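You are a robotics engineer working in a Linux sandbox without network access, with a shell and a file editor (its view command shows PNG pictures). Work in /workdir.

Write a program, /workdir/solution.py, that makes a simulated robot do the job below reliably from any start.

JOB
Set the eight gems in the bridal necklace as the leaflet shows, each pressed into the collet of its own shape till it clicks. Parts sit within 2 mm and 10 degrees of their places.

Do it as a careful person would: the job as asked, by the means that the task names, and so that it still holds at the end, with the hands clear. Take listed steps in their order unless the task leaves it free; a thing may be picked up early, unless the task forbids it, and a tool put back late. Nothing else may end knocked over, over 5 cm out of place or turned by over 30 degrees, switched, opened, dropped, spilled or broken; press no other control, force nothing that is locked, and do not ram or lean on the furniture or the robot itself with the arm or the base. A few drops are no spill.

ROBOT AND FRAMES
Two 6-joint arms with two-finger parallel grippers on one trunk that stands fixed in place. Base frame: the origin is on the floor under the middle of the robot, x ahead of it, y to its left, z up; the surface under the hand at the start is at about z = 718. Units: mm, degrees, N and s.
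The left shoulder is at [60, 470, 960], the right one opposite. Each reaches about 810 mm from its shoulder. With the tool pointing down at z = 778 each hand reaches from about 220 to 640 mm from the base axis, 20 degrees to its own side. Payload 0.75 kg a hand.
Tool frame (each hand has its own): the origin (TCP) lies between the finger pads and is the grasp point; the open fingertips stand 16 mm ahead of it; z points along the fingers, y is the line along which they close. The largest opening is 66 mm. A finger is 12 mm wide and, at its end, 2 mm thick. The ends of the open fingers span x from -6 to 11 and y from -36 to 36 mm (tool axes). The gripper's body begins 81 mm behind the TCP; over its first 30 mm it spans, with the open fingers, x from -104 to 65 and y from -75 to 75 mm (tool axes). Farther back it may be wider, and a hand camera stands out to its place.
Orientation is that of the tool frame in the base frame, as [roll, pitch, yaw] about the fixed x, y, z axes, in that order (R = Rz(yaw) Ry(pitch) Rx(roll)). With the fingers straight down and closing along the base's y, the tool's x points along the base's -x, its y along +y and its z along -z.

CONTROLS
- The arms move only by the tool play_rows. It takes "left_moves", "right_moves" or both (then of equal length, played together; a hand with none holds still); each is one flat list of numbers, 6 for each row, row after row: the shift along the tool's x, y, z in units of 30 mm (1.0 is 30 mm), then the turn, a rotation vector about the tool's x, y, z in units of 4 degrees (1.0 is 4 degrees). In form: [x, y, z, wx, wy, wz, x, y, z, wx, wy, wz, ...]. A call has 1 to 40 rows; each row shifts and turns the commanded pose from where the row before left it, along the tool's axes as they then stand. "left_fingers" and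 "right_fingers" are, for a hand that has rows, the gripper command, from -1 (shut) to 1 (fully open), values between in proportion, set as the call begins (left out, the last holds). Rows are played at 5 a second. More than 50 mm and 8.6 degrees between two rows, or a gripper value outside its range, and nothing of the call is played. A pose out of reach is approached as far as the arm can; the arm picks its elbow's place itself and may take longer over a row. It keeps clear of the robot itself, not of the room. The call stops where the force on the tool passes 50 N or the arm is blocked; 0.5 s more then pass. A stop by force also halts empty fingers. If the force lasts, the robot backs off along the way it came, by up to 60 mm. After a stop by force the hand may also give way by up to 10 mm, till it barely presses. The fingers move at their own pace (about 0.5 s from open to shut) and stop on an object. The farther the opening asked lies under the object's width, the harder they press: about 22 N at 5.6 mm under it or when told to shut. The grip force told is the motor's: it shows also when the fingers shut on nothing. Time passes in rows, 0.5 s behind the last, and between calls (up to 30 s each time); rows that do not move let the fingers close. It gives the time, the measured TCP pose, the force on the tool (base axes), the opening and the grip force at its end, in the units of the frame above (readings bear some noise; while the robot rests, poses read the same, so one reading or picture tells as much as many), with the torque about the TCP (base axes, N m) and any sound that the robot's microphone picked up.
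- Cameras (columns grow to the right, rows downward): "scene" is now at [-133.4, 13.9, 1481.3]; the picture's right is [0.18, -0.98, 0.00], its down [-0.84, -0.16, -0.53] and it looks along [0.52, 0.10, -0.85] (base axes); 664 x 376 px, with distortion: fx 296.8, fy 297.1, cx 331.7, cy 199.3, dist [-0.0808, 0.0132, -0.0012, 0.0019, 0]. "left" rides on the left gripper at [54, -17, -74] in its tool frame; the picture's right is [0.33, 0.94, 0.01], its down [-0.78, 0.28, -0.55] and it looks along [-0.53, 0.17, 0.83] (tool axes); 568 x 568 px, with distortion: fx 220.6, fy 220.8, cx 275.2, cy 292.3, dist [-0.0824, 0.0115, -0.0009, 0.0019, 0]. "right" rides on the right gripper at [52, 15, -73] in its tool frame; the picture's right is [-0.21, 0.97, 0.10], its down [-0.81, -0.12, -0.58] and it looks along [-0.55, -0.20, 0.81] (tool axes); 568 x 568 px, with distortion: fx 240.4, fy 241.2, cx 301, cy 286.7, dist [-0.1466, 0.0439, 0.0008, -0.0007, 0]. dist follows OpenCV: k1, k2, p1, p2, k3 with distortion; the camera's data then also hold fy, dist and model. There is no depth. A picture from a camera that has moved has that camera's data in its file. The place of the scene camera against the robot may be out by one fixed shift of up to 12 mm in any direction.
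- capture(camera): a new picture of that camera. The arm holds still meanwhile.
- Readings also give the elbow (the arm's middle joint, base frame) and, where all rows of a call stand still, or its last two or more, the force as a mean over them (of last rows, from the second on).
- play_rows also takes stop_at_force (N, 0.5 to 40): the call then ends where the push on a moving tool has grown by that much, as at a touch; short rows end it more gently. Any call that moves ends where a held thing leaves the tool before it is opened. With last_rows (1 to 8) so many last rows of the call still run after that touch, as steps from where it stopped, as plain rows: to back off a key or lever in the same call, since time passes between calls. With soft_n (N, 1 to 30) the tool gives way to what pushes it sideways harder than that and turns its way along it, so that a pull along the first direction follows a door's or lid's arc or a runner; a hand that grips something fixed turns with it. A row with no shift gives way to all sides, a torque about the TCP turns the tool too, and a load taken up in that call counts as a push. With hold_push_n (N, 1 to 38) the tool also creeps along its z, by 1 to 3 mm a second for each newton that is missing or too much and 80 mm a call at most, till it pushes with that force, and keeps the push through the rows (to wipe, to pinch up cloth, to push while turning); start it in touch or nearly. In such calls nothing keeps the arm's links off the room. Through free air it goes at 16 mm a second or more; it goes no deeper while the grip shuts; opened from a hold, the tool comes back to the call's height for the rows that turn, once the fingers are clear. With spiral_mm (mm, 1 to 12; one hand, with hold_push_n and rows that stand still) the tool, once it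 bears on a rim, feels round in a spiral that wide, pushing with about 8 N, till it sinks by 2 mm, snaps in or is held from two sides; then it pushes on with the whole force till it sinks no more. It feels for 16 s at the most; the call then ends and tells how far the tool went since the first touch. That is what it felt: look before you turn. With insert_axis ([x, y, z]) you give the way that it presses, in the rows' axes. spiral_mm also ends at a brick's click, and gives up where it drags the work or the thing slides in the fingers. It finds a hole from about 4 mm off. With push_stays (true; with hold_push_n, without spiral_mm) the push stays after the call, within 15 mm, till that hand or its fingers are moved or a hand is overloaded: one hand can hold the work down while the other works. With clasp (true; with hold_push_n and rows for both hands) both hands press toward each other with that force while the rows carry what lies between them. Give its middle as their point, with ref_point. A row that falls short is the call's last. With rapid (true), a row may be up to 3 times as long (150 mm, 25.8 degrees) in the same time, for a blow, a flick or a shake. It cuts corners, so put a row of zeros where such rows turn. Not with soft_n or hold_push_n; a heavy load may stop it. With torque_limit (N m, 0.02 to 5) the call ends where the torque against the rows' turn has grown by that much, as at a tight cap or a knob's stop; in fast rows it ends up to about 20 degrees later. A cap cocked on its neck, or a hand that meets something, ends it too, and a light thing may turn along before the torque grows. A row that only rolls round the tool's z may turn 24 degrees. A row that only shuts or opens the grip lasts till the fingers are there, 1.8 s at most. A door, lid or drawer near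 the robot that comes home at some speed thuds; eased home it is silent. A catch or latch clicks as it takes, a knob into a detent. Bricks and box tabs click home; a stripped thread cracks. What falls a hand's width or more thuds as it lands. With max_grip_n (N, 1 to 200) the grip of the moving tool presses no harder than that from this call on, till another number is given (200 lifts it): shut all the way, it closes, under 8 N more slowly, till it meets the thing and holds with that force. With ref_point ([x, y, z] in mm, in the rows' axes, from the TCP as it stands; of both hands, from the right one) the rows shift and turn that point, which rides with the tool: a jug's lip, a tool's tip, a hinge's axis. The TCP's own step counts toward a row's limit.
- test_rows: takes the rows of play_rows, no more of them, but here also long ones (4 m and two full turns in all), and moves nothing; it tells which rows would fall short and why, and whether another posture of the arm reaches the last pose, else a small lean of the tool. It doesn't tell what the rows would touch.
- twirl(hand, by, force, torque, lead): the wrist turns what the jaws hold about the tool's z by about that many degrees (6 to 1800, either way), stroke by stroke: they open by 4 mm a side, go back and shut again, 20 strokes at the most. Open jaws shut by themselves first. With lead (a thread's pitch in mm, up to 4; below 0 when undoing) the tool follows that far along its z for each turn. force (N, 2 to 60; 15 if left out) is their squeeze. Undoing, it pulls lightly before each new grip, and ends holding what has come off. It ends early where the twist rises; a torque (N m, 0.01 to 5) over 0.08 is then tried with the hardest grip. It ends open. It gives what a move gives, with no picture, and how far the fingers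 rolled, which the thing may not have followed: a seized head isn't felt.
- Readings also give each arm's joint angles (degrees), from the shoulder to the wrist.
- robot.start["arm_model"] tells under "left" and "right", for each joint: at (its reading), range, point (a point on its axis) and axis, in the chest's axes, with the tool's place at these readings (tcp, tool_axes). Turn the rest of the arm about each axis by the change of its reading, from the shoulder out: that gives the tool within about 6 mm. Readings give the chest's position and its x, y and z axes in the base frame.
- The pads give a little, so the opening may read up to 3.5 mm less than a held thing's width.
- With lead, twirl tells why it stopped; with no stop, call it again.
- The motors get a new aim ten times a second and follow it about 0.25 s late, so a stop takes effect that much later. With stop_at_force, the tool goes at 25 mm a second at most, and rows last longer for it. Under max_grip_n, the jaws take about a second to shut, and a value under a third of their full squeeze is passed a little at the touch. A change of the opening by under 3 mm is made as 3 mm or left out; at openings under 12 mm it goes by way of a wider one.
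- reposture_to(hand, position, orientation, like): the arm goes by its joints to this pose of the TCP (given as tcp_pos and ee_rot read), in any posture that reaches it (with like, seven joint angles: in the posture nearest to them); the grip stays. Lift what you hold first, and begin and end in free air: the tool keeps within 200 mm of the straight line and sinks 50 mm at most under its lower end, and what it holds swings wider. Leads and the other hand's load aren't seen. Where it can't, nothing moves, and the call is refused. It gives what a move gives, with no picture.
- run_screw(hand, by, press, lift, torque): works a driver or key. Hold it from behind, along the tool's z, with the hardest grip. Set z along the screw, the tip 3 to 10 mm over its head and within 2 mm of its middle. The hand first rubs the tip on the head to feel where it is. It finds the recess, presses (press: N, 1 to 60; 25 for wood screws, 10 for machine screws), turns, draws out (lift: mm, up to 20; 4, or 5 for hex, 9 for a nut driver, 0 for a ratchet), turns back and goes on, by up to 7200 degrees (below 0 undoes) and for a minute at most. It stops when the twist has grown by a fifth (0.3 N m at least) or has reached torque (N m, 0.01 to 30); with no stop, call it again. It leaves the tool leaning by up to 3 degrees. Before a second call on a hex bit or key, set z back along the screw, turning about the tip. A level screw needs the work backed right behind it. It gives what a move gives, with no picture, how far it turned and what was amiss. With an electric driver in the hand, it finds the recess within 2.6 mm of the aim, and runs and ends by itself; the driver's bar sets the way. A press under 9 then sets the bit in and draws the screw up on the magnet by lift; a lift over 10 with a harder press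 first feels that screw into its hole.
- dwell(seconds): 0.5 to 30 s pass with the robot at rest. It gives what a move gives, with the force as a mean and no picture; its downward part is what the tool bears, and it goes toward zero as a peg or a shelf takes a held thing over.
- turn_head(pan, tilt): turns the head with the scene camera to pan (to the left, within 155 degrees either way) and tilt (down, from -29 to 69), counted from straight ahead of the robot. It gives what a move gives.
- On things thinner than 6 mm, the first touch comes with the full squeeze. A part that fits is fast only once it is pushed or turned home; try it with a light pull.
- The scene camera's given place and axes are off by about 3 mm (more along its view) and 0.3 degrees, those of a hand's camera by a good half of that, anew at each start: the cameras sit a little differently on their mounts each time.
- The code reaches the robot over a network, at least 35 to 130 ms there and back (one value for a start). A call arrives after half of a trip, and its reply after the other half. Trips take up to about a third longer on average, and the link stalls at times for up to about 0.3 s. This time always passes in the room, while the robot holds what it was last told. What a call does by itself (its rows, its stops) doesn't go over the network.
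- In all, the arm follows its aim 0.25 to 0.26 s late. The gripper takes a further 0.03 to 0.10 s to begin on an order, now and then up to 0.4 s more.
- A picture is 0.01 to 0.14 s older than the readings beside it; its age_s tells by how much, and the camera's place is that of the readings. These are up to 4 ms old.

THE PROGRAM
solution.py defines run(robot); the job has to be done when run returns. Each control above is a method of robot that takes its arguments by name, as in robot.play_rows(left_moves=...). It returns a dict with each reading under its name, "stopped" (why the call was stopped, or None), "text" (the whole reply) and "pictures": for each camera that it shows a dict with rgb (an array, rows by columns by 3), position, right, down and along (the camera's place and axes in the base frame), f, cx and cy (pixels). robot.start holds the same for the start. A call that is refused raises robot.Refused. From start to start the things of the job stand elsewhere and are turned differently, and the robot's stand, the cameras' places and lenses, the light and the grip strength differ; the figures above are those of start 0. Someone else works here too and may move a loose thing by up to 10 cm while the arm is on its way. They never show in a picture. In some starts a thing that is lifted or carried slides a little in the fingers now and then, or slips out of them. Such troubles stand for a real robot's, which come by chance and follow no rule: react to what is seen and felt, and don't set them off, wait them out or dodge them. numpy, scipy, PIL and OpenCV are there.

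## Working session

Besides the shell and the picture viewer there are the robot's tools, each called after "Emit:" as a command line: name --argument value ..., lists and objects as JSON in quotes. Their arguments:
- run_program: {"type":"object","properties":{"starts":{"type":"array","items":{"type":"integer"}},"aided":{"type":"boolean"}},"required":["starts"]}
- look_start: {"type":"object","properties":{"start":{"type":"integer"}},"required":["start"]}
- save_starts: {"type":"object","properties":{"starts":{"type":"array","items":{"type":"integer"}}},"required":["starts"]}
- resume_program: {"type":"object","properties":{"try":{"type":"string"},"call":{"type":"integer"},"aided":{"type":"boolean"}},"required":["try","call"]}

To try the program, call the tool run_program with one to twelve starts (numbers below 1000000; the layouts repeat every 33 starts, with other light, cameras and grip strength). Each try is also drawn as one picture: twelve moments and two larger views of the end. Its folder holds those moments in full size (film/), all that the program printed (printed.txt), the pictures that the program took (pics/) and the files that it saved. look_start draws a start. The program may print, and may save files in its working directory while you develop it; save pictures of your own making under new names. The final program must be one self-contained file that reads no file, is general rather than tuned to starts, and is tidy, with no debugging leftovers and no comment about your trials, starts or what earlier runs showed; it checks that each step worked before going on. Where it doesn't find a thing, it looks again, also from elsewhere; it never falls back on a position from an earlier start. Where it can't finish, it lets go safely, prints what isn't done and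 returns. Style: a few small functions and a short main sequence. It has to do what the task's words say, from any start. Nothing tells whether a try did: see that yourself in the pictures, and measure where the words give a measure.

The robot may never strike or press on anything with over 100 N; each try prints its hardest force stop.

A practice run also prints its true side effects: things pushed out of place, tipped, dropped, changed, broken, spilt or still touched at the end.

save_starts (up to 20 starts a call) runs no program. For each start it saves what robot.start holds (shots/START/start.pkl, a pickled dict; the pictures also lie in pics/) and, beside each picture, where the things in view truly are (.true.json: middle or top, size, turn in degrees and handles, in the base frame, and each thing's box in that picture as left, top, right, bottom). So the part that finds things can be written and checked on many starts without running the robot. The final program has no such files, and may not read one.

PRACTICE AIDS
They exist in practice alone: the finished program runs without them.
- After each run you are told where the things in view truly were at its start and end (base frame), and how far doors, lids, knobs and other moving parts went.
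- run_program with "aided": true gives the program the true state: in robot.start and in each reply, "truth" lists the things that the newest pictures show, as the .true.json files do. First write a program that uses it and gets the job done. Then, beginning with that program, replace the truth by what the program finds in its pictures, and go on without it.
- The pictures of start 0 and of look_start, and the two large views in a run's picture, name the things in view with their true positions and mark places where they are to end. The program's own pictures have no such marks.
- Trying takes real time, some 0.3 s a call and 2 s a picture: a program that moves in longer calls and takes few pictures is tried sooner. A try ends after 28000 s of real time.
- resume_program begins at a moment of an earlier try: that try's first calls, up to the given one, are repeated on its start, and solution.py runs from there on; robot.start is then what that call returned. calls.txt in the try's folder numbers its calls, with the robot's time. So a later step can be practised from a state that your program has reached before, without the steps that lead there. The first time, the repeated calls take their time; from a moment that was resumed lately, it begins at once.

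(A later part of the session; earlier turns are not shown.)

```bash
cd /workdir; cat src/a_base* src/f_arm* src/h_plan*
```

```text
"""Sets the eight gems of the bridal necklace, guided by the hand cameras.

The parts are modelled in the units of a setting block that is 250 wide; their
true size is measured at each start. Poses are 4 x 4 matrices, angles degrees.
"""
import copy
import itertools
import re
from collections import namedtuple

import cv2
import numpy as np
from scipy import ndimage
from scipy.optimize import least_squares, linear_sum_assignment
from scipy.spatial.transform import Rotation
from scipy.stats import circmean

inv, norm = np.linalg.inv, np.linalg.norm
def note(*a): pass  #DEV
def shot(*a): pass  #DEV
def keep(*a): pass  #DEV


class Trouble(Exception):
    """A step did not work out."""


class Missing(Exception):
    """A thing is not to be seen from anywhere."""


# ---------------------------------------------------------------- geometry

def rot(vector):
    return Rotation.from_rotvec(vector, degrees=True).as_matrix()


def rotvec(pose):
    return Rotation.from_matrix(pose[:3, :3]).as_rotvec(degrees=True)


def frame(place=(0, 0, 0), axes=np.eye(3)):
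    pose = np.eye(4)
    pose[:3, :3], pose[:3, 3] = axes, place
    return pose


def flat(x, y, z=0.0, yaw=0.0):
    return frame((x, y, z), rot((0, 0, yaw)))


def raised(pose, height):
    return flat(0, 0, height) @ pose


def nudged(pose, change):
    return pose @ frame(change[:3], rot(change[3:6]))


def apart(a, b):
    return norm(a[:2, 3] - b[:2, 3])


def yaw_of(pose):
    return np.degrees(np.arctan2(pose[1, 0], pose[0, 0]))


def scaled(pose, factor):
    return frame(pose[:3, 3] * factor, pose[:3, :3])


def apply(pose, points):
    return np.asarray(points) @ pose[:3, :3].T + pose[:3, 3]


def unit(vectors):
    return vectors / (norm(vectors, axis=-1, keepdims=True) + 1e-12)


def wrap(angle, period=360):
    return (angle + period / 2) % period - period / 2


def at_height(points, z):
    return np.c_[points, np.full(len(points), z)]


def arc(radius, angles, centre=(0, 0)):
    return radius * np.c_[np.cos(np.radians(angles)), np.sin(np.radians(angles))] + centre


def grown(outline, margin):
    """An anticlockwise polygon with each side moved outward by margin."""
    along = unit(np.roll(outline, -1, 0) - outline)
    out = np.c_[along[:, 1], -along[:, 0]]
    before = np.roll(out, 1, 0)
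    return outline + margin * (out + before) / (1 + (out * before).sum(1))[:, None]


def along_sides(corners, spacing, closed=True):
    """Points on the sides of a polygon, each with the normal to its left."""
    rows = []
    for a, b in list(zip(corners, np.roll(corners, -1, 0)))[:None if closed else -1]:
        count = max(1, int(norm(b - a) / spacing))
        dx, dy = unit(b - a)
        rows += [[*(a + (b - a) * (i + 1) / (count + 1)), -dy, dx] for i in range(count)]
    return np.array(rows)


def box(xs, ys, zs):
    return np.array(list(itertools.product(xs, ys, zs)), float)


def mirrored(right_half):
    return np.r_[right_half, right_half[::-1] * [-1, 1]]


# ---------------------------------------------------------------- an arm

JOINTS = [0, 1, 3, 4, 5, 6]  # waist, shoulder, elbow, forearm roll, wrist pitch, wrist roll
SLACK = np.array([0.15, 0.2, 0.42, 0.22, 0.28, 0.2])  # by how much friction makes each joint trail
SLACK_PER_MM = np.array([0, 0.0013, 0, 0, 0, 0])  # of reach
LOWEST, HIGHEST = np.array([-170, -100, 14, -100, 8, -174]), np.array([170, 69.8, 175, 100, 124, 174])
RUN_UP = np.array([0.25, 0.2, 0.4, 0.4, 0.4, 0.4])
STIFFNESS = np.array([5000, 4800, 5300, 4000, 6000, 4000])  # N mm per degree


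def angle_about(axis, a, b):
    return np.degrees(np.arctan2(np.linalg.det([axis, a, b]), a @ b - (a @ axis) * (b @ axis)))


def rows_for(a, b, shift, turn):
    """How many rows it takes from one pose to another, at this shift or turn a row."""
    return max(norm(b[:3, 3] - a[:3, 3]) / shift, norm(rotvec(inv(a) @ b)) / turn)


class Linkage:
    """The kinematics of one arm."""

    def __init__(self, start, side):
        model = start["arm_model"][side]
        chest = frame(start["chest position"], np.transpose(start["chest axes"]))
        self.first, points, axes = (np.array(model[key], float)[JOINTS] for key in ("at", "point", "axis"))
        self.points, self.axes = apply(chest, points), unit(axes) @ chest[:3, :3].T
        self.first_pose = chest @ frame(model["tcp"], Rotation.from_matrix(model["tool_axes"]).inv().as_matrix())

    def pose_at(self, joints):
        pose = np.eye(4)
        for turn, point in zip(rot(self.axes * (joints - self.first)[:, None]), self.points):
            pose = pose @ frame(point - turn @ point, turn)
        return pose @ self.first_pose

    def joints_for(self, pose):
        """Joint angles with the elbow up; the elbow comes out straight for a pose out of reach."""
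        axes, (shoulder, elbow, wrist) = self.axes, self.points[[1, 2, 4]]
        motion = pose @ inv(self.first_pose)
        upper, fore, goal = elbow - shoulder, wrist - elbow, apply(motion, wrist) - shoulder
        turn = np.zeros(6)
        turn[0] = angle_about(axes[0], upper + fore, goal)
        bend = (goal @ goal - upper @ upper - fore @ fore) / (2 * norm(upper) * norm(fore))
        turn[2] = np.degrees(np.arccos(np.clip(bend, -1, 1))) - angle_about(axes[2], upper, fore)
        waist, bent = rot(axes[0] * turn[0]), rot(axes[2] * turn[2])
        turn[1] = angle_about(axes[1], upper + bent @ fore, waist.T @ goal)
        rest = (waist @ rot(axes[1] * turn[1]) @ bent).T @ motion[:3, :3]
        pitch, last = angle_about(axes[4], axes[3], axes[5]), rest @ axes[5]
        turn[4] = np.sign(pitch) * np.degrees(np.arccos(np.clip(axes[3] @ last, -1, 1))) - pitch
        pitched = rot(axes[4] * turn[4])
        turn[3] = angle_about(axes[3], pitched @ axes[5], last)
        turn[5] = angle_about(axes[5], axes[4], (rot(axes[3] * turn[3]) @ pitched).T @ rest @ axes[4])
        return wrap(self.first + turn)

    def outward(self, place):
        return place[:2] - self.points[1, :2]


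class Arm:
    """One arm with its camera. Its poses are the readings put right by what it has seen."""

    def __init__(self, robot, side, sounds):
        self.robot, self.side, self.reply = robot, side, robot.start
        self.links = Linkage(robot.start, side)
        self.told = self.aimed = self.links.first  # the last command, with and without the slack
        self.sense = np.zeros(6)  # the way each joint last turned
        self.sag = np.zeros(6)
        self.sightings, self.offsets = [], np.zeros(6)
        self.base = self.usual_base = np.eye(4)  # corrections that fit the last sighting, and all of them
        self.field = View(robot.start["pictures"][side])
        self.mount = inv(self.field.read) @ self.read_pose()
        self.mishaps = []  # poses at which something went wrong
        self.white = np.ones(3, np.float32)
        self.sounds = sounds  # what the collets were heard to do since the last gem was set

    def reading(self, name):
        return np.array(self.reply[f"{self.side}_{name}"], float)

    def read_pose(self):
        axes = Rotation.from_euler("xyz", self.reading("ee_rot"), degrees=True).as_matrix()
        return frame(self.reading("tcp_pos"), axes)

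    def joints(self):
        return self.links.joints_for(self.read_pose())

    def pose(self):
        return self.base @ self.links.pose_at(self.joints() + self.offsets)

    def joints_for(self, pose):
        return self.links.joints_for(inv(self.base) @ pose) - self.offsets

    def body(self):
        return np.r_[HOUSING, CAMERA + inv(self.mount)[:3, 3]]

    def room_to_stand(self, joints):
        """How far the hand stays from the robot's own stand, as the robot reckons it."""
        return (apply(self.links.pose_at(joints), self.body())[:, ::2] - STAND).max(1).min()

    def is_at(self, pose):
        """Takes note of where the tool truly is, and learns by how much each joint's reading is off."""
        def misfit(x):
            errors = [inv(seen) @ flat(*x[6:]) @ self.links.pose_at(joints + x[:6]) for joints, seen in self.sightings]
            return np.ravel([[error[:3, 3], 4 * rotvec(error)] for error in errors])

        joints = self.joints()
        self.sightings = [old for old in self.sightings if norm(old[0] - joints) > 10] + [(joints, pose)]
        x = robust_fit(misfit, [4] * 6 + [8, 8, 8, 0.5], 1.5, [*self.offsets, 0, 0, 0, 0])
        self.offsets, self.usual_base = x[:6], flat(*x[6:])
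        self.base = pose @ inv(self.links.pose_at(joints + self.offsets))

    def listen(self, reply):
        self.sounds += re.findall("snap|click|pop", " ".join(re.findall("heard:(.*)", reply["text"])))
        return reply

    @property
    def clicked(self):
        return bool(self.sounds) and self.sounds[-1] != "pop"

    def send(self, commands, gap=None):
        """Plays joint commands as rows; gap is the opening to ask of the fingers."""
        poses = [self.links.pose_at(joints) for joints in [self.told, *commands]]
        steps = [inv(a) @ b for a, b in zip(poses, poses[1:])]
        call = {f"{self.side}_moves": np.ravel([[s[:3, 3] / 30, rotvec(s) / 4] for s in steps]).tolist()}
        if gap is not None:
            call[f"{self.side}_fingers"] = float(np.clip(gap / 33 - 1, -1, 1))
        self.reply = self.listen(self.robot.play_rows(**call))
        self.told = commands[-1]
        if self.reply["stopped"] or "out of reach" in self.reply["text"]:
            self.told = self.joints()  # the robot takes its next rows from where the tool stands
            self.break_off(self.reply["stopped"] or "it fell short")

    def break_off(self, why):
        self.aimed = self.joints()
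        self.sense = self.sag = np.zeros(6)
        raise Trouble(f"the {self.side} arm stopped: {why}")

    def follow(self, path, gap=None, trust=0.0):
        """Moves through joint angles, allowing for friction and sag; trust: how much to learn of the sag."""
        if np.any(path[-1] - self.sag < LOWEST) or np.any(path[-1] - self.sag > HIGHEST):
            raise Trouble(f"a pose is out of the {self.side} arm's reach")
        if self.room_to_stand(path[-1]) < 3:
            raise Trouble("a pose is too near the robot's stand")
        commands = [self.told]
        for joints in np.array(path) - self.sag:
            self.sense = np.clip(self.sense + (joints - self.aimed) / 0.1, -1, 1)
            self.aimed = joints
            reach = norm(self.links.outward(self.links.pose_at(joints)[:3, 3]))
            command = joints + self.sense * (SLACK + SLACK_PER_MM * reach)
            rows = rows_for(self.links.pose_at(commands[-1]), self.links.pose_at(command), 45, 8)
            commands.extend(np.linspace(commands[-1], command, int(rows) + 2)[1:])
        for first in range(1, len(commands), 40):
            self.send(commands[first:first + 40], gap)
        self.sag = self.sag + trust * (self.joints() - path[-1])
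        astray = rows_for(self.links.pose_at(self.aimed), self.read_pose(), 28, 5) > 1
        if trust and (astray or self.reading("force")[2] > 25):
            self.break_off("something is in its way")

    def move(self, *poses, gap=None, step=28):
        """Goes through the poses, the joints turning evenly and the height changing evenly between them."""
        path = [self.aimed + self.sag]
        for pose in poses:
            start, end = path[-1], self.joints_for(pose)
            rough = [self.links.pose_at(joints) for joints in np.linspace(start, end, 9)]
            rows = 8 * max(rows_for(a, b, step, 6) for a, b in zip(rough, rough[1:]))
            for share in np.linspace(0, 1, int(rows) + 2)[1:]:
                between = self.links.pose_at(start + share * (end - start))
                between[2, 3] = rough[0][2, 3] + share * (rough[-1][2, 3] - rough[0][2, 3])
                path.append(self.links.joints_for(between))
        self.follow(path[1:], gap, trust=1)

    def settle(self, pose, within, tries=6):
        """Comes down onto a pose with the same run-up in every joint, till the reading agrees."""
        goal, above = self.joints_for(pose), self.joints_for(raised(pose, 3))
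        back = above - RUN_UP * np.sign(goal - above + 0.01)
        for _ in range(tries):
            here = self.pose()
            start = self.joints_for(raised(here, max(pose[2, 3] + 3 - here[2, 3], 0)))
            self.follow([start, start, (start + back) / 2, back, back, (back + above) / 2, above, goal], trust=0.6)
            note("      settle", self.pose()[:3, 3] - pose[:3, 3])  #DEV
            if norm((self.pose()[:3, 3] - pose[:3, 3]) / within) < 1:
                break

    def sink(self, depth):
        """Lowers the aim; gives how far the tool stays above it."""
        aim = self.links.pose_at(self.aimed + self.sag)
        self.follow([self.links.joints_for(raised(aim, -d)) for d in np.linspace(0, depth, int(depth / 4) + 2)[1:]])
        return self.read_pose()[2, 3] - aim[2, 3] + depth

    def stroke(self, shift):
        """Shifts the tool slowly, bearing with a few newtons on what it has come down on."""
        start = raised(self.pose(), -8)
        way = np.array([self.joints_for(pose) for pose in np.linspace(start, shift @ start, 21)[1:]])
        self.follow(way - self.joints() + self.aimed + self.sag)

    def touch_down(self, distance):
        """Goes down till the tool rests lightly on something that is about this far below it."""
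        for depth in [distance + 3] + [2] * 7:
            if self.sink(depth) > 2.4:
                return
        raise Trouble("felt nothing under the hand")

    def press(self, most):
        """Winds up the joints' springs to press straight down, harder till it clicks; then relaxes."""
        heights = [self.links.pose_at(self.joints() + step)[2, 3] for step in 0.01 * np.eye(7, 6)]
        per_newton = np.degrees(heights[6] - np.array(heights[:6])) / 0.01 / STIFFNESS
        start, force = self.told, 0
        while not self.clicked and self.reading("force")[2] < most - 2 and force < 1.5 * most:
            force += min(7, most - self.reading("force")[2])
            self.send(np.linspace(self.told, np.minimum(start + force * per_newton, HIGHEST), 3)[[1, 2, 2]])
            note("    push", round(force), self.reading("force"), self.pose()[:3, 3], self.clicked)  #DEV
        self.send(np.linspace(self.told, start, 5)[1:])

    def holds(self):
        return self.reading("finger_gap") > 8 and self.reading("finger_force") > 5

    def grip(self, gap):
        self.send([self.told] * 3, gap)

    def look(self):
        view = View(self.listen(self.robot.capture(camera=self.side))["pictures"][self.side])
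        view.rgb /= self.white
        view.place = self.pose() @ inv(self.mount)
        view.n, view.mount, view.white = self.robot.n, self.mount, self.white  #DEV
        for finger in finger_corners(self.reading("finger_gap")):
            view.hide(self.mount, finger[:12], 2)
            view.hide(self.mount, finger[8:], 4)
        for piece in [piece for piece in STAND_EDGE if view.shows(inv(view.read), piece).any()]:
            view.hide(inv(view.read), piece, 0)
        return view


# ---------------------------------------------------------------- planning

# A hold is a way to have a gem in the hand: across which of its directions, and how the hand leans.
Hold = namedtuple("Hold", "arm grip lean")
# A goal is where a hold puts the gem: to "set" it, or on the velvet to "rest" or "tip" it and take it anew.
Goal = namedtuple("Goal", "cost place purpose")
NOWHERE = Goal(np.inf, None, None)

LEANS = (-50, -46, -42, -38, -33, -28, -21, -14, -7, 0, 10, 20, 28, 34, 38, 41, 44)
RESTS = [(0, 45), (-60, -80), (60, -80), (-92, -62), (92, -62)]  # bare velvet
REGRIP_COST, HARD_TO_TAKE = 3, 9
CARRY = 58  # height of the fingertips over the table on their way


def grasp_of(bench, kind, grip, lean):
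    """The tool's pose in the axes of the gem that it holds."""
    tilt, turn = np.sin(np.radians(lean)), flat(0, 0, 0, grip - 90)
    waist = bench.size * kind.waist[1] * turn[1, 0]
    return turn @ frame((waist - 5 * tilt, 0, 4.5 + 3 * abs(tilt)), rot((0, lean, 0)) @ DOWN) @ frame(-TIP)


def touches(bench, point):
    """Each arm with each pose that has the lower edge of its shut fingertips at a point."""
    return [(arm, flat(*point, yaw) @ frame(axes=rot((0, lean, 0)) @ DOWN) @ frame((4 * np.sign(lean), 0, 0) - TIP))
            for arm in bench.arms for yaw in range(0, 360, 15) for lean in LEANS]


def width_of(bench, kind, grasp):
    return np.ptp(gem_corners(kind) @ grasp[:3, 1]) * bench.size


def lifted(bench, arm, pose):
    """The pose at carrying height, and clear of the edge of the robot's stand."""
    x, _, z = apply(pose, TIP)
    room = arm.room_to_stand(arm.joints_for(pose)) if x < 400 else np.inf
    return flat(max(STAND[0] + 45 - x, 15 - room, 0), 0, max(bench.block[2, 3] + CARRY - z, 0)) @ pose


def clearance(bench, arm, tool, gap, others):
    """How far the hand and its line of sight stay from gems, block, table and what stands behind the work."""
    finger = np.r_[np.linspace(FINGER[:-4], FINGER[4:], 7).reshape(-1, 3), np.linspace(FINGER[1], KNUCKLE, 7)]
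    body = arm.body()
    sight = np.linspace(inv(arm.mount)[:3, 3], TIP / 4, 15)
    points = apply(tool, np.concatenate([body, *finger_corners(gap, finger), sight, [TIP]]))
    heights = points[:, 2] - bench.block[2, 3]
    lowest = heights[:len(body)].min()
    if bench.is_on_block(tool @ frame(TIP)):
        gaps = [max(lowest - 45, (lowest - 40) / 4)]
    else:
        outside = abs(bench.block_place(points)) - (*BLOCK[0], VELVET_Z)
        outside = np.c_[outside, 0.7 * (outside[:, :2] + outside[:, 2:] + 5)].max(1)
        gaps = [lowest - 8, outside[:len(body)].min() / 2.5, outside.min()]
    for gem in others:
        near = apply(inv(gem.pose), points)
        gaps.append(np.maximum(norm(near[:, :2], axis=1) - norm(gem.kind.outline, axis=1).max(), near[:, 2] - 12).min())
    back = max(apply(tool, TIP)[0] + 35, bench.block[0, 3] + 125)
    return min(*gaps, (back + 0.5 * heights - points[:, 0]).min() / 3 + 6)


def strain(bench, arm, tool, gap, others):
    """The cost of working at a pose: near the joints' ends, in a tight place, or blind to the necklace."""
    cost, there, over_block = 0, arm.joints_for(tool), bench.is_on_block(tool @ frame(TIP))
    pressing = there + (0, 4 if over_block else 1, 0, 0, 0, 0)
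    for joints in (pressing, arm.joints_for(lifted(bench, arm, tool))):
        spare = np.minimum(joints - LOWEST, HIGHEST - joints) / (20, 12, 36, 60, 30, 25)
        if spare.min() < 0.05:
            return np.inf
        cost += 4 * (np.maximum(1 - spare, 0) ** 2).sum() + joints[1] / 300
    room = min(clearance(bench, arm, tool, gap, others), arm.room_to_stand(there) / 2 - 6)
    if room < -3:
        return np.inf
    if over_block:
        shown = arm.field.shows(scaled(arm.mount @ inv(tool) @ bench.block, 1 / bench.size), PEARLS)
        cost += 40 * max(0.5 - shown.mean(), 0) ** 2
    return cost + 0.12 * max(7 - room, 0) ** 2 + sum(2 * (rows_for(bad, tool, 70, 15) < 1) for bad in arm.mishaps)


def best_turn(bench, kind, hold, pose, tip, others):
    """The least cost of a hold on a gem at a pose, and the turn by the gem's symmetry that gives it."""
    grasp = grasp_of(bench, kind, hold.grip, hold.lean)
    gap = width_of(bench, kind, grasp) + 9
    awkward = (hold.lean / (30 if hold.lean > 0 else 22)) ** 2 + kind.grips[hold.grip]
    return min((awkward + strain(bench, hold.arm, pose @ flat(0, 0, 0, turn) @ tip @ grasp, gap, others), turn)
               for turn in range(0, 360, kind.repeat))


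def hold_costs(bench, gem, pose, tip=np.eye(4)):
    """The cost and turn of each hold on a gem, were it at this pose."""
    near = [other for other in bench.others(gem) if apart(other.pose, pose) < 190]
    holds = [Hold(*hold) for hold in itertools.product(bench.arms, gem.kind.grips, LEANS)]
    return {hold: best_turn(bench, gem.kind, hold, pose, tip, near) for hold in holds}


def improved(goals, costs, place, purpose, onward=0):
    """The best goal of each hold, with one more place to choose from."""
    *place, yaw = place
    return {hold: min(goals.get(hold, NOWHERE), Goal(cost + onward, (*place, yaw + turn), purpose),
                      key=lambda goal: goal.cost) for hold, (cost, turn) in costs.items()}


def cheapest(costs, goals):
    ways = [(cost + goals[hold].cost, hold, turn, goals[hold]) for hold, (cost, turn) in costs.items()]
    return min(ways, key=lambda way: way[0])


def plan(bench, gem, by_way_of_velvet=False):
    """The cheapest way to take a gem toward a collet: its cost, the hold, the turn to take it at, the goal."""
    rests = [(*rest, VELVET_Z, yaw) for rest in RESTS for yaw in range(0, gem.kind.repeat, 30)]
    if gem.kind.tilt:
        ends, tip, purpose = rests, tipping(gem.kind), "tip"
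    else:
        ends, tip, purpose = [(*seat, PLATE_Z, 0) for seat in bench.open_seats(gem.kind)], np.eye(4), "set"
    taking, goals = hold_costs(bench, gem, gem.pose), {}
    for place in ends:
        goals = improved(goals, hold_costs(bench, gem, bench.on_block(*place), tip), place, purpose)
    if by_way_of_velvet or cheapest(taking, goals)[0] > REGRIP_COST:
        resting = {place: hold_costs(bench, gem, bench.on_block(*place)) for place in rests}
        for last in (False, True):
            onward = {place: REGRIP_COST + cheapest(costs, goals)[0] for place, costs in resting.items()}
            goals = {} if last and by_way_of_velvet else goals
            for place, costs in resting.items():
                goals = improved(goals, costs, place, "rest", onward[place])
    return cheapest(taking, goals)


def can_slide(bench, gem, shift):
    """Whether the way over the table is clear of the block and the other gems."""
    way = np.linspace(gem.pose, shift @ gem.pose, 9)
    rooms = [norm(np.maximum(abs(bench.block_place(way[:, :3, 3])[:, :2]) - BLOCK[0], 0), axis=1)]
    rooms += [np.array([apart(pose, other.pose) - 15 for pose in way]) for other in bench.others(gem)]
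    return all(room.min() >= min(room[0], 20) for room in rooms)


def plan_slide(bench, gem):
    """For a gem that is hard to take: an arm, its pose on the gem's top and a shift that makes it easier."""
    def taking(pose):
        return min(cost for cost, _ in hold_costs(bench, gem, pose).values())

    def touching(arm, touch, pose):
        return strain(bench, arm, pose @ touch, 0, others) / 2

    others = bench.others(gem)
    best = taking(gem.pose), None
    if best[0] < HARD_TO_TAKE or bench.is_on_block(gem.pose):
        return None
    top = np.r_[gem.kind.waist, gem_corners(gem.kind)[:, 2].max()] * bench.size
    ways = sorted(touches(bench, top), key=lambda way: touching(*way, gem.pose))[:10]
    for distance, heading in itertools.product((30, 60, 90), range(0, 360, 15)):
        shift = flat(*arc(distance, [heading + yaw_of(bench.block)])[0])
        if can_slide(bench, gem, shift):
            onward = taking(shift @ gem.pose) + distance / 60
            for way in ways:
                cost = onward + max(touching(*way, pose) for pose in np.linspace(gem.pose, shift @ gem.pose, 4))
                best = min(best, (cost, (*way, shift)), key=lambda option: option[0])
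    note("  slide", round(taking(gem.pose), 1), round(best[0], 1), best[1] and (best[1][0].side, best[1][2][:2, 3]))  #DEV
    return best[1]
```

```bash
cd /workdir; cat src/b_model* src/g_bench* src/e_gem*
```

```text
# ---------------------------------------------------------------- the parts

# repeat: the turn after which the gem looks the same; grips: the directions across which the fingers
# can hold it, each with a cost (the first is also the axis that it is tilted about); sides: the direction
# and tilt of each side that it can lie on; waist: the middle of its widest part; seats: its collets;
# tilt: 0 if it lies upright, 90 on its edge, 180 upside down.
Kind = namedtuple("Kind", "name colour outline repeat grips sides waist seats tilt", defaults=[0])

DROP = np.insert(mirrored(np.array([(4.04, -15.75), (9.43, -11.28), (10.87, -4.31), (7.45, 4.82)])), 4, (0, 15.75), 0)
SQUARE = mirrored(np.array([(6.5, -9.5), (9.5, -6.5), (9.5, 6.5), (6.5, 9.5)]))
TWELVE = arc(1, np.arange(12) * 30)

# In the order of the leaflet's steps.
KINDS = [
    Kind("oval", "red", TWELVE * (14.7, 10.5), 180, {0: 0.5, 90: 0}, [(-11, 90), (11, 90)], (0, 0), [(0, -31.1)]),
    Kind("drop", "green", DROP, 360, {0: 0, 90: 2, 180: 0, 270: 2}, [(0, 90), (-110, 90), (110, 90)],
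         (0, -3.8), [(0, -75.85)]),
    Kind("round", "white", TWELVE * 10.2, 30, {15: 0, 0: 1}, [(15, 90)], (0, 0), [(-39, -21.35), (39, -21.35)]),
    Kind("square", "red", SQUARE, 90, {0: 0, 45: 3}, [(0, 90)], (0, 0), [(-66.3, 1.95), (66.3, 1.95)]),
    Kind("small round", "green", TWELVE * 8, 30, {15: 0, 0: 1}, [(15, 90), (15, 136)],
         (0, 0), [(-80.55, 31.75), (80.55, 31.75)]),
]
GEM_RINGS = [(0, 0.92), (2.4, 1), (8.3, 1), (10.6, 0.82), (12.2, 0.5)]  # height, share of the outline
GILT_Z, WAIST_Z, TOP_Z = 2.4, 5.4, 12.2  # of a gem: where its gilt back ends, the middle of its sides, its table
BLOCK = np.array([(125, 112.5), (-125, 112.5), (-125, -112.5), (125, -112.5)])
BLOCK_SIDE = np.r_[arc(3, [-75, -50, -25, 0], (-3, 3)), arc(3, [0, 25, 50], (-3, 19)),
                   arc(1.5, [45, 65, 85], (-5.5, 24.5))]  # outward offset, height
VELVET_Z, PLATE_Z, RIM_Z, PLAY = 26, 27.6, 31.5, 1.03
LOOSE_Z = 29.1  # of a gem that lies in its collet but is not pressed home
COLLAR = np.r_[arc(97.55, np.linspace(179.2, 360.8, 61), (0, 46.9)),
               arc(68.2, np.linspace(353.5, 186.5, 51), (0, 57.1))]
PENDANT = grown(KINDS[1].outline, 6.28) + KINDS[1].seats[0]
HOLES = [grown(kind.outline, PLAY) + seat for kind in KINDS for seat in kind.seats]
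PEARLS = at_height(mirrored(arc(np.polyval([-0.00168, 0.0516, 100.41], np.arange(27))[:, None],
                                np.polyval([-0.00274, 3.223, -82.01], np.arange(27)), (0, 46.75))), 28.45)

# Corners of one finger in the tool's axes, from its tip up, with y counted outward from its pad.
FINGER = np.concatenate([box(xs, (0, thick), [z]) for z, xs, thick in
                         [(16, (-1.7, 9), 0.66), (-14, (-5, 15.3), 12.7), (-42, (-9, 24), 23), (-81, (-13, 37), 25)]])
KNUCKLE = np.array([-11, 18, -9])
TIP = np.array([3.6, 0, 16])
HOUSING = np.r_[box((-104, -60), (-21, 21), (-96, -125)), box((-30, 37), (-75, 75), (-81, -111))]
CAMERA = box((-13, 13), (-13, 13), (-25, 6))  # round its lens
STAND = np.array([173, 837])  # the hands keep ahead of this x or above this z
STAND_EDGE = [box((100, STAND[0]), (y, y + 80), (770, STAND[1])) for y in range(-560, 560, 80)]
DOWN = np.diag([-1.0, 1, -1])


def is_round(kind):
    return kind.repeat == 30


def hinge(kind):
    return next(iter(kind.grips))


def tilted(kind, angle):
    return frame(axes=rot(angle * rot((0, 0, hinge(kind)))[:, 0]))


def gem_rings(kind):
    middle = 0.58 * kind.outline.mean(0)
    return np.array([at_height(middle + (kind.outline - middle) * share, z) for z, share in GEM_RINGS])


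def attitude(kind):
    """The gem's own axes in those of the place that it lies on."""
    pose = tilted(kind, kind.tilt) @ flat(0, 0, -WAIST_Z)
    return raised(pose, -apply(pose, gem_rings(kind))[..., 2].min())


def gem_corners(kind):
    """The corners of the part that stands out in a picture: the stone, the whole gem or its gilt back."""
    rings = gem_rings(kind)
    return apply(attitude(kind), np.concatenate({0: rings[1:], 180: rings[:2]}.get(kind.tilt, rings)))


def upright(kind):
    return next(other for other in KINDS if other.name == kind.name)


def on_side(kind, direction, tilt):
    return upright(kind)._replace(tilt=tilt, grips={direction: 0, direction + 180: 0}, repeat=360, waist=(0, 0))


def tipped(kind):
    return on_side(kind, hinge(kind), kind.tilt - 90)


def fallen(kind):
    """The other ways that an upright kind of gem may lie."""
    grips = {hinge(kind): 0, hinge(kind) + 180: 0}
    upside_down = kind._replace(tilt=180, grips=grips, colour="gold", waist=np.negative(kind.waist))
    return [upside_down] + [on_side(kind, *side) for side in kind.sides]


def tipping(kind):
    """The turn that takes a gem a quarter turn nearer to upright; it falls the last bit."""
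    return tilted(kind, 3) @ attitude(tipped(kind)) @ inv(attitude(kind))


def finger_corners(gap, corners=FINGER):
    return [(corners + (0, gap / 2, 0)) * (1, side, 1) for side in (1, -1)]


# ---------------------------------------------------------------- the map of the bench

TABLE_Z = 718  # roughly; the block tells it exactly
WORK_AREA = flat(450, 0, TABLE_Z)
# The rounds of a search for gems: how far ahead of and beside the block the hands pass,
# how far they turn to look back under the robot's stand, and how sure a find has to be.
SEARCHES = [(0, 160, 0, 0.3), (-45, 230, 0, 0.1), (-10, 190, 120, 0.1), (45, 80, 0, 0.02)]


class Gem:
    def __init__(self, kind, pose):
        self.kind, self.pose = kind, pose
        self.grasp = None  # the tool's pose in the gem's axes
        self.yaws = []  # as seen since the hand came over it
        self.presses = 0  # how often it was pressed where it lies now
        self.in_doubt = False  # whether it needs a closer look


class Bench:
    """What is known of the work: the block's pose, the parts' size and where the gems are."""

    def __init__(self, robot):
        self.sounds = []
        self.arms = [Arm(robot, side, self.sounds) for side in ("left", "right")]
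        self.busy = list(self.arms)
        self.size, self.block = 1.0, WORK_AREA
        self.loose, self.filled = [], []
        self.decoys = []  # gems that were not where they seemed to be

    def in_view(self, view, pose):
        return scaled(inv(view.place) @ pose, 1 / self.size)

    def in_room(self, view, pose):
        return view.place @ scaled(pose, self.size)

    def on_block(self, x, y, z, yaw=0):
        return self.block @ scaled(flat(x, y, z, yaw), self.size)

    def block_place(self, points):
        return apply(inv(self.block), points) / self.size

    def is_on_block(self, pose):
        return pose[2, 3] > self.block[2, 3] + 20

    def is_on_necklace(self, pose):
        return self.block_place(pose[:3, 3])[2] > PLATE_Z

    def resting(self, pose):
        """The pose of a gem that lies level on whatever is under this pose."""
        x, y, _ = self.block_place(pose[:3, 3])
        inside = [cv2.pointPolygonTest(np.float32(outline), (x, y), True) for outline in (BLOCK, COLLAR, PENDANT)]
        z = LOOSE_Z if max(inside[1:]) > -6 else VELVET_Z * (inside[0] > 0)
        return self.on_block(x, y, z, yaw_of(pose) - yaw_of(self.block))

    def others(self, gem):
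        return [other for other in self.loose + self.set_gems() if other is not gem]

    def lose(self, gem, why):
        """Gives up the map of the loose gems, since it has proved wrong."""
        self.loose = []
        self.decoys.append(gem)
        raise Trouble(f"the {gem.kind.name} gem {why}")

    def open_seats(self, kind):
        return [seat for seat in kind.seats if seat not in self.filled]

    def set_gems(self):
        return [Gem(kind, self.on_block(*seat, PLATE_Z)) for kind in KINDS for seat in kind.seats
                if seat in self.filled]

    def make_way(self, arm=None):
        """Parks every arm but this one."""
        for other in self.busy:
            if other is not arm:
                here = other.pose()
                rest = frame((230, 370 if other.side == "left" else -370, TABLE_Z + 230), DOWN)
                other.move(raised(here, max(TABLE_Z + 90 - here[2, 3], 0)), rest)
        self.busy = [arm] if arm else []

    def look(self, arm):
        """A picture. Where the block shows in it, that corrects the arm's pose, or the block's if it was moved."""
        view = arm.look()
        free = view.free.copy()
        for gem in self.others(None):
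            view.hide(self.in_view(view, gem.pose), gem_corners(gem.kind), 4)
        guess = self.in_view(view, self.block)
        before = arm.pose()  #DEV
        if view.shows(guess, PEARLS).mean() > 0.2:
            seen = see_block(view, guess, 120, 30, 0.15 + 3 / (1 + len(arm.sightings)) ** 2)
            if seen is not None:
                self.block_seen(arm, view, scaled(seen, self.size))
        keep(view, guess, self.in_view(view, self.block))  #DEV
        view.free = free
        note("    look", view.n, arm.side, f"pearls {view.shows(guess, PEARLS).mean():.2f} ag {getattr(view, 'agreeing', 0):.2f}", view.has_block, (arm.pose() - before)[:3, 3].round(1), rotvec(arm.pose() @ inv(before)).round(1))  #DEV
        return view

    def block_seen(self, arm, view, seen):
        found = arm.usual_base @ inv(arm.base) @ view.place @ seen
        found = flat(*found[:2, 3], self.block[2, 3], yaw_of(found))
        if len(arm.sightings) > 2 and rows_for(self.block, found, 14, 2.5) > 1:
            for gem in self.loose:
                if self.is_on_block(gem.pose):
                    gem.pose = found @ inv(self.block) @ gem.pose
            self.block = found
            note("   BLOCK MOVED", view.n, self.block[:3, 3], round(yaw_of(found)))  #DEV
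        view.place, view.has_block = self.block @ inv(seen), True
        arm.is_at(view.place @ arm.mount)


def overlook(bench, arm, x, y, height, yaw=0):
    """Points the hand at a place on the table, leaning as far as the reach demands."""
    bench.make_way(arm)
    out = np.r_[unit(arm.links.outward(np.array([x, y]))), 0]
    across = np.cross(out, (0, 0, 1))
    for back in range(0, 400, 10):
        axes = rot(across * min(back / 3, 30)) @ rot((0, 0, yaw)) @ DOWN
        pose = frame((x, y, TABLE_Z + height) - back * out, axes)
        if arm.joints_for(pose)[2] > 50:
            break
    arm.base = arm.usual_base
    arm.move(raised(arm.pose(), max(TABLE_Z + 90 - arm.pose()[2, 3], 0)), pose, gap=40)


def calibrate_camera(arm, views):
    """Finds the camera's colour cast from the table and its true mounting from the fingertips."""
    steps = np.arange(-200, 200, 8)
    table = [view.from_above(inv(view.place) @ WORK_AREA, steps * 0.7, steps * 1.2, 0) for view in views]
    table = np.concatenate([colours[valid] for colours, valid in table]) + 1
    arm.white = np.median((table / table[:, 1:2])[table[:, 2] >= np.percentile(table[:, 2], 70)], 0)
    darkness = -np.max([view.rgb[..., 1] for view in views], 0)
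    tips = [finger[:8] for finger in finger_corners(arm.reading("finger_gap"))]
    views[0].free[:] = 1
    old = arm.mount  #DEV
    arm.mount, _ = fit_outline(views[0], darkness, tips, arm.mount, (5, 5, 5, 0.3, 0.3, 0.3), (12, 8, 5, 3, 2.5), 4)
    arm.field.hide(arm.mount, np.concatenate(finger_corners(20)))
    note("mount", arm.side, (inv(old) @ arm.mount)[:3, 3], round(_, 2), arm.white)  #DEV


def block_sightings(bench, views):
    """The views that agree on where the block is, each with the block's pose in it."""
    for first in views:
        seen = see_block(first, bench.in_view(first, WORK_AREA), 210, 180)
        if seen is not None:
            block = bench.in_room(first, seen)
            found = [(view, see_block(view, bench.in_view(view, block), 70, 18)) for view in views]
            found = [(view, pose) for view, pose in found if pose is not None]
            if len(found) > len(views) / 2:
                return found
    return []


def find_block(bench):
    """Places the block so that the camera places it implies match the arms' readings."""
    views = {arm: [] for arm in bench.arms}
    for places in ([(400, 130), (530, 30)], [(330, 0), (560, 200)]):
        for arm, sign in zip(bench.arms, (1, -1)):
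            for x, y in places:
                overlook(bench, arm, x, sign * y, 270)
                views[arm].append(arm.look())
        found = block_sightings(bench, sum(views.values(), []))
        if found:
            break
    else:
        raise Missing("the necklace is not to be seen")

    def misfit(x):
        return np.ravel([apply(flat(*x[:4]), x[4] * inv(seen)[:3, 3]) - view.place[:3, 3] for view, seen in found])

    rough = bench.in_room(*found[0])
    *place, bench.size = least_squares(misfit, [*rough[:3, 3], yaw_of(rough), 1]).x
    bench.block = flat(*place)
    note("block", np.array(place), bench.size, len(found), misfit([*place, bench.size]))  #DEV
    for arm in bench.arms:
        calibrate_camera(arm, views[arm])


def confined(bench, view, level):
    """The view of only where a loose gem may be: on the table or on the block's top, as the level is."""
    part = copy.copy(view)
    part.free = view.free.copy()
    part.hide(bench.in_view(view, bench.block), np.r_[at_height(BLOCK, 0), at_height(BLOCK, VELVET_Z - 2)], 2)
    if bench.is_on_block(level):
        part.free = view.free - part.free
    for gem in bench.set_gems():
        part.hide(bench.in_view(view, gem.pose), gem_corners(gem.kind))
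    return part


def likeness_on(bench, view, level, colour, reach):
    part = confined(bench, view, level)
    return gem_likeness(part, bench.in_view(view, level), colour, reach, bench.is_on_block(level))


def see_gem_near(bench, view, kind, level, reach, height_doubt):
    """A gem near the origin of a level: how well its outline agrees, its likeness and its pose."""
    score = likeness_on(bench, view, level, kind.colour, reach)[0]
    part = view if bench.is_on_block(level) else confined(bench, view, level)
    fits = []
    for x, y in peaks(score, 0.2)[:3] + [(0, 0)]:
        pose, agreeing = see_gem(part, kind, bench.in_view(view, level) @ flat(x, y), height_doubt)
        fits.append((agreeing, score[int(y + reach) // 2, int(x + reach) // 2], bench.in_room(view, pose)))
    best = max(fits, key=lambda fit: fit[0] + fit[1] / 2)
    shot(view, kind, bench.in_view(view, best[2]), f"{best[0]:.2f} {best[1]:.2f}")  #DEV
    return best


def identify(bench, views, kind, level, reach):
    """How well the views agree with a gem of this kind near the origin of a level, and that gem."""
    if kind.colour != "gold" or not bench.is_on_block(level):
        return identify_by_outline(bench, views, kind, level, reach)
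    views = [view for view in views if view.has_block] or views
    level = bench.on_block(*bench.block_place(level[:3, 3])[:2], PLATE_Z)
    agreeing, pose = see_back([confined(bench, view, level) for view in views],
                              [bench.in_view(view, level) for view in views], kind, reach)
    gem = Gem(kind, bench.resting(level @ scaled(pose, bench.size)))
    if bench.is_on_necklace(gem.pose):
        return agreeing, gem
    return max((agreeing, gem), identify_by_outline(bench, views, kind, gem.pose, 2), key=lambda option: option[0])


def identify_by_outline(bench, views, kind, level, reach):
    weights = np.array([(view.focal[0] / norm(view.place[:3, 3] - level[:3, 3])) ** 2 for view in views])
    shares, _, poses = zip(*(see_gem_near(bench, view, kind, level, reach, 1) for view in views))
    misfits = [gilding_misfit(view, kind, bench.in_view(view, pose)) for view, pose in zip(views, poses)]
    shares = np.maximum(shares - 1.5 * np.array(misfits), 0)
    best = np.argmax(shares ** 4 * weights * [1 + 2 * view.has_block for view in views])
    if kind.colour == "gold":
        weights *= shares + 0.05  # a dazzled view says nothing against it
    return np.average(shares, weights=weights), Gem(kind, bench.resting(poses[best]))


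def spots(bench, views, colour):
    """Where to look for a gem of this colour: a level, how far round its origin, its votes, the views of it."""
    for height, reach in ((0, 400),) if colour == "gold" else ((0, 480), (VELVET_Z, 120)):
        grids = [likeness_on(bench, view, bench.on_block(0, 0, height), colour, reach) for view in views]
        votes = sum(valid * (ndimage.maximum_filter(score, 7) - 0.35) for score, valid in grids)
        votes = ndimage.gaussian_filter(votes, 1.5)
        for x, y in peaks(votes, 0.1)[:5]:
            cell = int(y + reach) // 2, int(x + reach) // 2
            seen = [view for view, (_, valid) in zip(views, grids) if valid[cell]]
            yield bench.on_block(x, y, height), 10, votes[cell], seen or views
    if colour == "gold":
        yield bench.on_block(0, 0, VELVET_Z), 120, 2, views


def gems_in(bench, views, kinds, known=()):
    """The gems, beside the known ones, that the spots in the views may be, each with a measure of sureness."""
    for colour in sorted({kind.colour for kind in kinds}):
        for (level, reach, votes, seen), kind in itertools.product(spots(bench, views, colour), kinds):
            if kind.colour != colour or any(apart(gem.pose, level) < 14 for gem in known):
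                continue
            agreeing, gem = identify(bench, seen, kind, level, reach)
            doubts = sum(decoy.kind.name == kind.name and apart(decoy.pose, gem.pose) < 12 for decoy in bench.decoys)
            gem.in_doubt = agreeing < 0.8 or bench.is_on_block(level)
            gem.info = (votes, agreeing, len(seen))  #DEV
            yield votes * agreeing ** 2 * (agreeing / 4 if bench.is_on_block(level) else 1) / 3 ** doubts, gem


def likeliest(bench, found, least):
    """One gem for each open collet as far as they go, no two at one place, chosen to be the surest together."""
    names = [kind.name for kind in KINDS for _ in bench.open_seats(kind)]
    places = []
    for sureness, gem in sorted(found, key=lambda entry: -entry[0]):
        if sureness > least / 3: note("  gem", gem.kind.name, gem.kind.tilt, gem.pose[:3, 3].round(), np.array([sureness, *gem.info]))  #DEV
        if sureness > least and all(apart(other.pose, gem.pose) > 14 for other in bench.set_gems()):
            if all(apart(pose, gem.pose) > 14 for pose, _ in places):
                places.append((gem.pose, {}))
            _, options = min(places, key=lambda place: apart(place[0], gem.pose))
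            options.setdefault(gem.kind.name, (np.log(sureness / least), gem))
    table = [[options.get(name, (0, None)) for _, options in places] for name in names]
    pairs = linear_sum_assignment([[worth for worth, _ in row] for row in table], maximize=True)
    return [table[i][j][1] for j, i in sorted(zip(*pairs[::-1])) if table[i][j][1]]


def survey(bench):
    """Maps the loose gems from views round the block, and from further ones while any is missing."""
    views = []
    for shift, aside, turn, least in SEARCHES:
        for arm, sign in zip(bench.arms, (1, -1)):
            for ahead in (50, 140, -50, -150):
                overlook(bench, arm, *bench.block[:2, 3] + (ahead + shift, sign * aside), 210, -sign * turn)
                views.append(bench.look(arm))
        kinds = [kind for kind in KINDS if bench.open_seats(kind)]
        found = list(gems_in(bench, views, kinds))
        known = [gem for gem in likeliest(bench, found, least) if not gem.in_doubt]
        kinds = [kind for kind in kinds if sum(gem.kind is kind for gem in known) < len(bench.open_seats(kind))]
        found += gems_in(bench, views, sum(map(fallen, kinds), []), known)
        bench.loose = likeliest(bench, found, least)
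        note("  MAP", views[-1].n, [(g.kind.name[:2], g.kind.tilt, *g.pose[:2, 3].round().astype(int).tolist()) for g in bench.loose])  #DEV
        if len(bench.loose) + len(bench.filled) == len(HOLES):
            return


# ---------------------------------------------------------------- seeing a gem

def gilt(colours, ground=None):
    """How golden colours are, from 0 to 1; given the ground's colour, the glare of a mirrored lamp counts too."""
    hue, saturation, _ = cv2.split(cv2.cvtColor(colours, cv2.COLOR_RGB2HSV))
    golden = np.clip((27 - abs(hue - 42)) / 8, 0, 1) * np.clip(4 * saturation - 1.2, 0, 1)
    if ground is None:
        return golden
    return np.minimum(golden + np.maximum(colours[..., 1] - max(ground[1] + 12, 175), 0) / 25, 1)


def ground_at(view, level):
    colours, valid = view.from_above(level, *[np.arange(-26, 27, 2)] * 2, 0)
    return np.median(colours[valid | ~valid.any()], 0)


def tinted(view, kind, level):
    """An image in which such a gem is bright, and the table, gold or velvet round a level's origin less so."""
    if kind.tilt % 180:
        return 16 * norm(np.sqrt(view.rgb) - np.sqrt(ground_at(view, level)), axis=-1)
    if kind.tilt == 180:
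        return 80 * cv2.GaussianBlur(gilt(view.rgb, ground_at(view, level)), (0, 0), 0.6)
    red, green, blue = np.moveaxis(view.rgb, -1, 0)
    if kind.colour == "white":
        warmth = np.sqrt(red + 5) - np.sqrt(blue + 5)
        return 16 * (np.sqrt(blue + 5) - 3 * abs(warmth - 1.4))
    tint = green - red if kind.colour == "green" else red - green - 0.6 * np.maximum(green - blue, 0)
    return 16 * np.sqrt(np.maximum(tint, 0) + 5)


def gilding_misfit(view, kind, pose):
    """The share of a gem's picture that is golden where it should be stone, or the other way round."""
    own, rings = pose @ attitude(kind), gem_rings(kind)
    back, stone = (view.covered(own, np.concatenate(part)) for part in (rings[:2], rings[1:]))
    expected = back if inv(own)[2, 3] < GILT_Z else ~stone
    shown = (back | stone) & (view.free > 0)
    wrong = np.where(expected, 1 - gilt(view.rgb, ground_at(view, pose)), gilt(view.rgb))
    return wrong[shown].sum() / (shown.sum() + 1)


def gem_likeness(view, level, colour, reach, on_block):
    """How much each 2 mm cell of a level surface looks like the middle of a gem, and which are in view."""
    mixes = {"red": (10, -10, 0), "green": (-12, 12, 0), "white": (-2, 0, 6) if on_block else (16, 32, 32)}
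    steps, radius = np.arange(-reach - 26, reach + 27, 2), np.hypot(*np.mgrid[-26:27:2, -26:27:2])
    colours, valid = view.from_above(level, steps, steps, 9.5)
    if colour == "gold":
        shade = 10 * gilt(colours, ground_at(view, level) if reach < 50 else None)
    else:
        shade = np.log(colours / 200 + 0.15) @ mixes[colour]

    def mean(image, inner, outer):
        ring = (radius >= inner) & (radius < outer)
        return correlate(valid * image, ring) / np.maximum(correlate(valid, ring), 1)

    contrast = np.maximum(mean(shade, 0, 7.5) - mean(shade, 10, 15), 0)
    clutter = 1 if on_block else 1 + abs(mean(shade ** 2, 18, 26) - mean(shade, 18, 26) ** 2)
    valid = ndimage.minimum_filter(valid, 7)[13:-13, 13:-13]
    return valid * contrast ** 2 / (contrast ** 2 + 6 * clutter), valid


def peaks(score, least):
    """The places of a score grid's peaks, from its middle, the highest first."""
    cells = np.argwhere((score > least) & (score == ndimage.maximum_filter(score, 17)))
    return [2.0 * (cell[::-1] - len(score) // 2) for cell in sorted(cells, key=lambda cell: -score[tuple(cell)])]


def search_gem(view, image, corners, level, yaws, sizes):
    """The upright pose near the origin of a level surface at which a gem's outline matches best."""
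    slope = np.stack([ndimage.gaussian_filter(image, 1, order) for order in ((0, 1), (1, 0))], -1)
    slope *= view.free[..., None] / np.sqrt(norm(slope, axis=-1, keepdims=True) + 1)
    places = at_height(np.mgrid[-5:5.1:0.625, -5:5.1:0.625].reshape(2, -1).T, 9.5)
    middles, tries = view.pixels(level, places), []
    for yaw in yaws:
        _, pixels, normals = outline_of(view, level @ flat(0, 0, 0, yaw), corners, 32)
        for size in sizes:
            along = sample(slope, middles[:, None] + (pixels - middles[len(places) // 2]) * size)
            score = -np.einsum("ijk,jk->i", along, normals)
            tries.append((score.max(), *places[score.argmax()], yaw, size))
    *place, size = max(tries)[1:]
    return scaled(level @ flat(*place), 1 / size) @ flat(0, 0, -9.5)


def see_gem(view, kind, level, height_doubt):
    """A gem's pose in the camera's axes and the share of its outline that agrees."""
    image, corners = tinted(view, kind, level), gem_corners(kind)
    count = round(height_doubt / inv(level)[2, 3] / 0.035)
    guess = search_gem(view, image, corners, level, range(0, kind.repeat, 6), 1.035 ** np.arange(-count, count + 1))
    spreads = (10, 10, height_doubt, 1, 1, 15)
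    if kind.tilt % 180:
        guess = min(guess, guess @ flat(0, 0, 0, 180), key=lambda pose: gilding_misfit(view, kind, pose))
    return fit_outline(view, image, [corners], guess, spreads, (3, 2.5, 2, 2), 0.25)


def see_back(views, poses, kind, reach):
    """An upside-down gem near the origin of a level that each view knows exactly, even against the gold.

    At the height of its back the views agree on a smooth, golden patch with a sharp rim.
    Gives how well they agree, and its pose on the level.
    """
    steps = np.arange(-reach - 20, reach + 21)
    layers = [view.from_above(pose, steps, steps, TOP_Z) for view, pose in zip(views, poses)]

    def mean(feature):
        return sum(valid * feature(colours) for colours, valid in layers) / (sum(valid for _, valid in layers) + 0.3)

    gold = mean(lambda colours: gilt(colours, np.zeros(3))) ** 3 * np.minimum(4 * mean(gilt), 1)
    sharp = mean(lambda colours: np.minimum(norm(np.gradient(np.sqrt(colours), axis=(0, 1)), axis=(0, 3)), 1))
    tries = []
    for yaw in range(0, kind.repeat, 6):
        corners = apply(flat(20, 20, 0, yaw), gem_corners(kind))[:len(kind.outline), :2]
        back = cv2.fillPoly(np.zeros((41, 41), np.uint8), [np.int32(corners * 16)], 1, shift=4)
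        inner, rim = cv2.erode(back, None, iterations=2), ndimage.binary_dilation(back) ^ ndimage.binary_erosion(back)
        score = correlate(gold, inner / inner.sum()) * correlate(sharp, rim / rim.sum() - inner / inner.sum())
        _, best, _, (x, y) = cv2.minMaxLoc(score)
        tries.append((best, x - reach, y - reach, yaw))
    best, x, y, yaw = max(tries)
    return np.clip(2.5 * (best - 0.15), 0, 1), flat(x, y, 0, yaw)
```

```bash
cd /workdir; cat t66.py; cat tr.sh dg.sh ctx.sh; ls runs | tail -8; ./tr.sh 033
```

```text
from lib import *
R=[]
for d in sorted(sum([glob.glob(f'runs/{r}_*') for r in sys.argv[1:]],[])):
    if d[5:] in ('029_start204','029_start213','029_start210'): continue
    o=open(d+'/o.txt').read();L=readdir(os.path.basename(d));size=np.mean([float(v) for v in re.findall(r'size \w+ \S+ (\S+)',o)])
    z0=[t['centre'][2] for _,_,r in L for t in r.get('truth') or [] if t['name']=='oval gem'][-1]
    for l in o.splitlines():
        if ' plan ' in l: name=re.search(r'plan ([a-z ]+) ',l)[1];place=eval(l[l.index('('):].replace('np.float64',''));lean=re.search(r'(left|right) \S+ (\S+)',l)[2]
        if '  down ' in l and ' 27.6 ' in l:
            i=int(l.split()[1]);v=[float(x) for x in re.search(r'\[(.*?)\]',l)[1].split()]
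            P=tcp(view_at(L,i).last,L[i][1]['camera']);p=apply(P,TIP)[:2];g=[t for t in L[i][2]['truth'] if t['name']==name+' gem' and norm(t['centre'][:2]-p)<25]
            b=min([(abs(j-i),j,t) for j,(_,_,r) in enumerate(L) for t in r.get('truth') or [] if 'block' in t['name']])
            if g: 
                off=np.subtract(g[0]['centre'][:2],apply(flat(*b[2]['centre'],b[2]['yaw']),np.array([*place[:2],0])*size)[:2]);R.append((v[2],g[0]['centre'][2]-z0,g[0]['tilt']))
            if v[2]>2.4: print(d[5:8]+d[14:],i,name[:2],lean,v,g and (round(norm(off),1) if b[0]<5 else '?',g[0]['centre'][2]-z0,g[0]['tilt']))
R=np.array(R);ok=(R[:,1]<=2)&(R[:,2]<4);print(len(R),ok.sum(),np.percentile(R[ok,0],[5,50,90,97,100]))
# troubles, slides, exams of a run
for d in runs/$1_start*; do echo "${d#runs/}: $(grep -E "TROUBLE|slide|EXAM|MOVED|DROP|Traceback" $d/o.txt | tr -s ' ' | sed -E 's/TROUBLE /T/;s/ the / /g;s/ gem / /;s/\(.[lr].*//;s/does not go into its collet/NOGO/;s/ \[[0-9. ]*\]$//' | cut -c1-60 | tr '\n' ';')"; done
# digest
for r in "$@"; do echo "== $r"; grep -E "plan|down|top|SET|TROUBLE|size|MOVED" runs/$r/o.txt | tr -s ' ' | sed -E 's/ down [0-9]+ //;s/ 27.6 //;s/ False//;s/SET [a-z ]*/SET /;s/\(.*//;s/ plan /P /' | cut -c1-80 | tr '\n' ';'; echo; done
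# ctx.sh RUN N before after
grep -B$3 -A${4:-0} "TROUBLE $2 " runs/*$1/o.txt | tr -s ' ' | sed -E 's/pearls //;s/\] \[.*/]/;s/\[ /[/g' | cut -c1-75 | tr '\n' ';'; echo; echo
032_start5024
032_start6010
032_start7013
032_start8012
032_start9008
033_start3017
033_start6010
033_start7013
033_start3017:  slide 17.8 4.1 ;EXAM 92 drop 0 0.98;T142 drop NOGO;EXAM 148 drop 0 0.83;T220 round NOGO;EXAM 226 round 0 0.95;T277 right arm stopped: stopped in row 29 (right hand): held;EXAM 284 round 90 0.13;T284 round is not what lies there;
033_start6010:  slide 13.0 7.0 ; BLOCK MOVED 169 [435.66 47.56 729.85] -81;EXAM 169 round 0 0.95; BLOCK MOVED 173 [455.66 58. 729.85] -82;T311 small round is not where it was;EXAM 318 small round 0 0.14;T318 small round is not what lies there; BLOCK MOVED 320 [463.62 60.2 729.85] -79; slide 18.2 7.7 ;EXAM 351 small round 0 0.96;
033_start7013: T234 a pose is too near robot's stand;T239 left arm stopped: it fell short;T240 left arm stopped: it fell short;T243 left arm stopped: it fell short;T246 left arm stopped: it fell short;T249 left arm stopped: it fell short;T252 left arm stopped: it fell short;EXAM 258 square 0 0.92;
```

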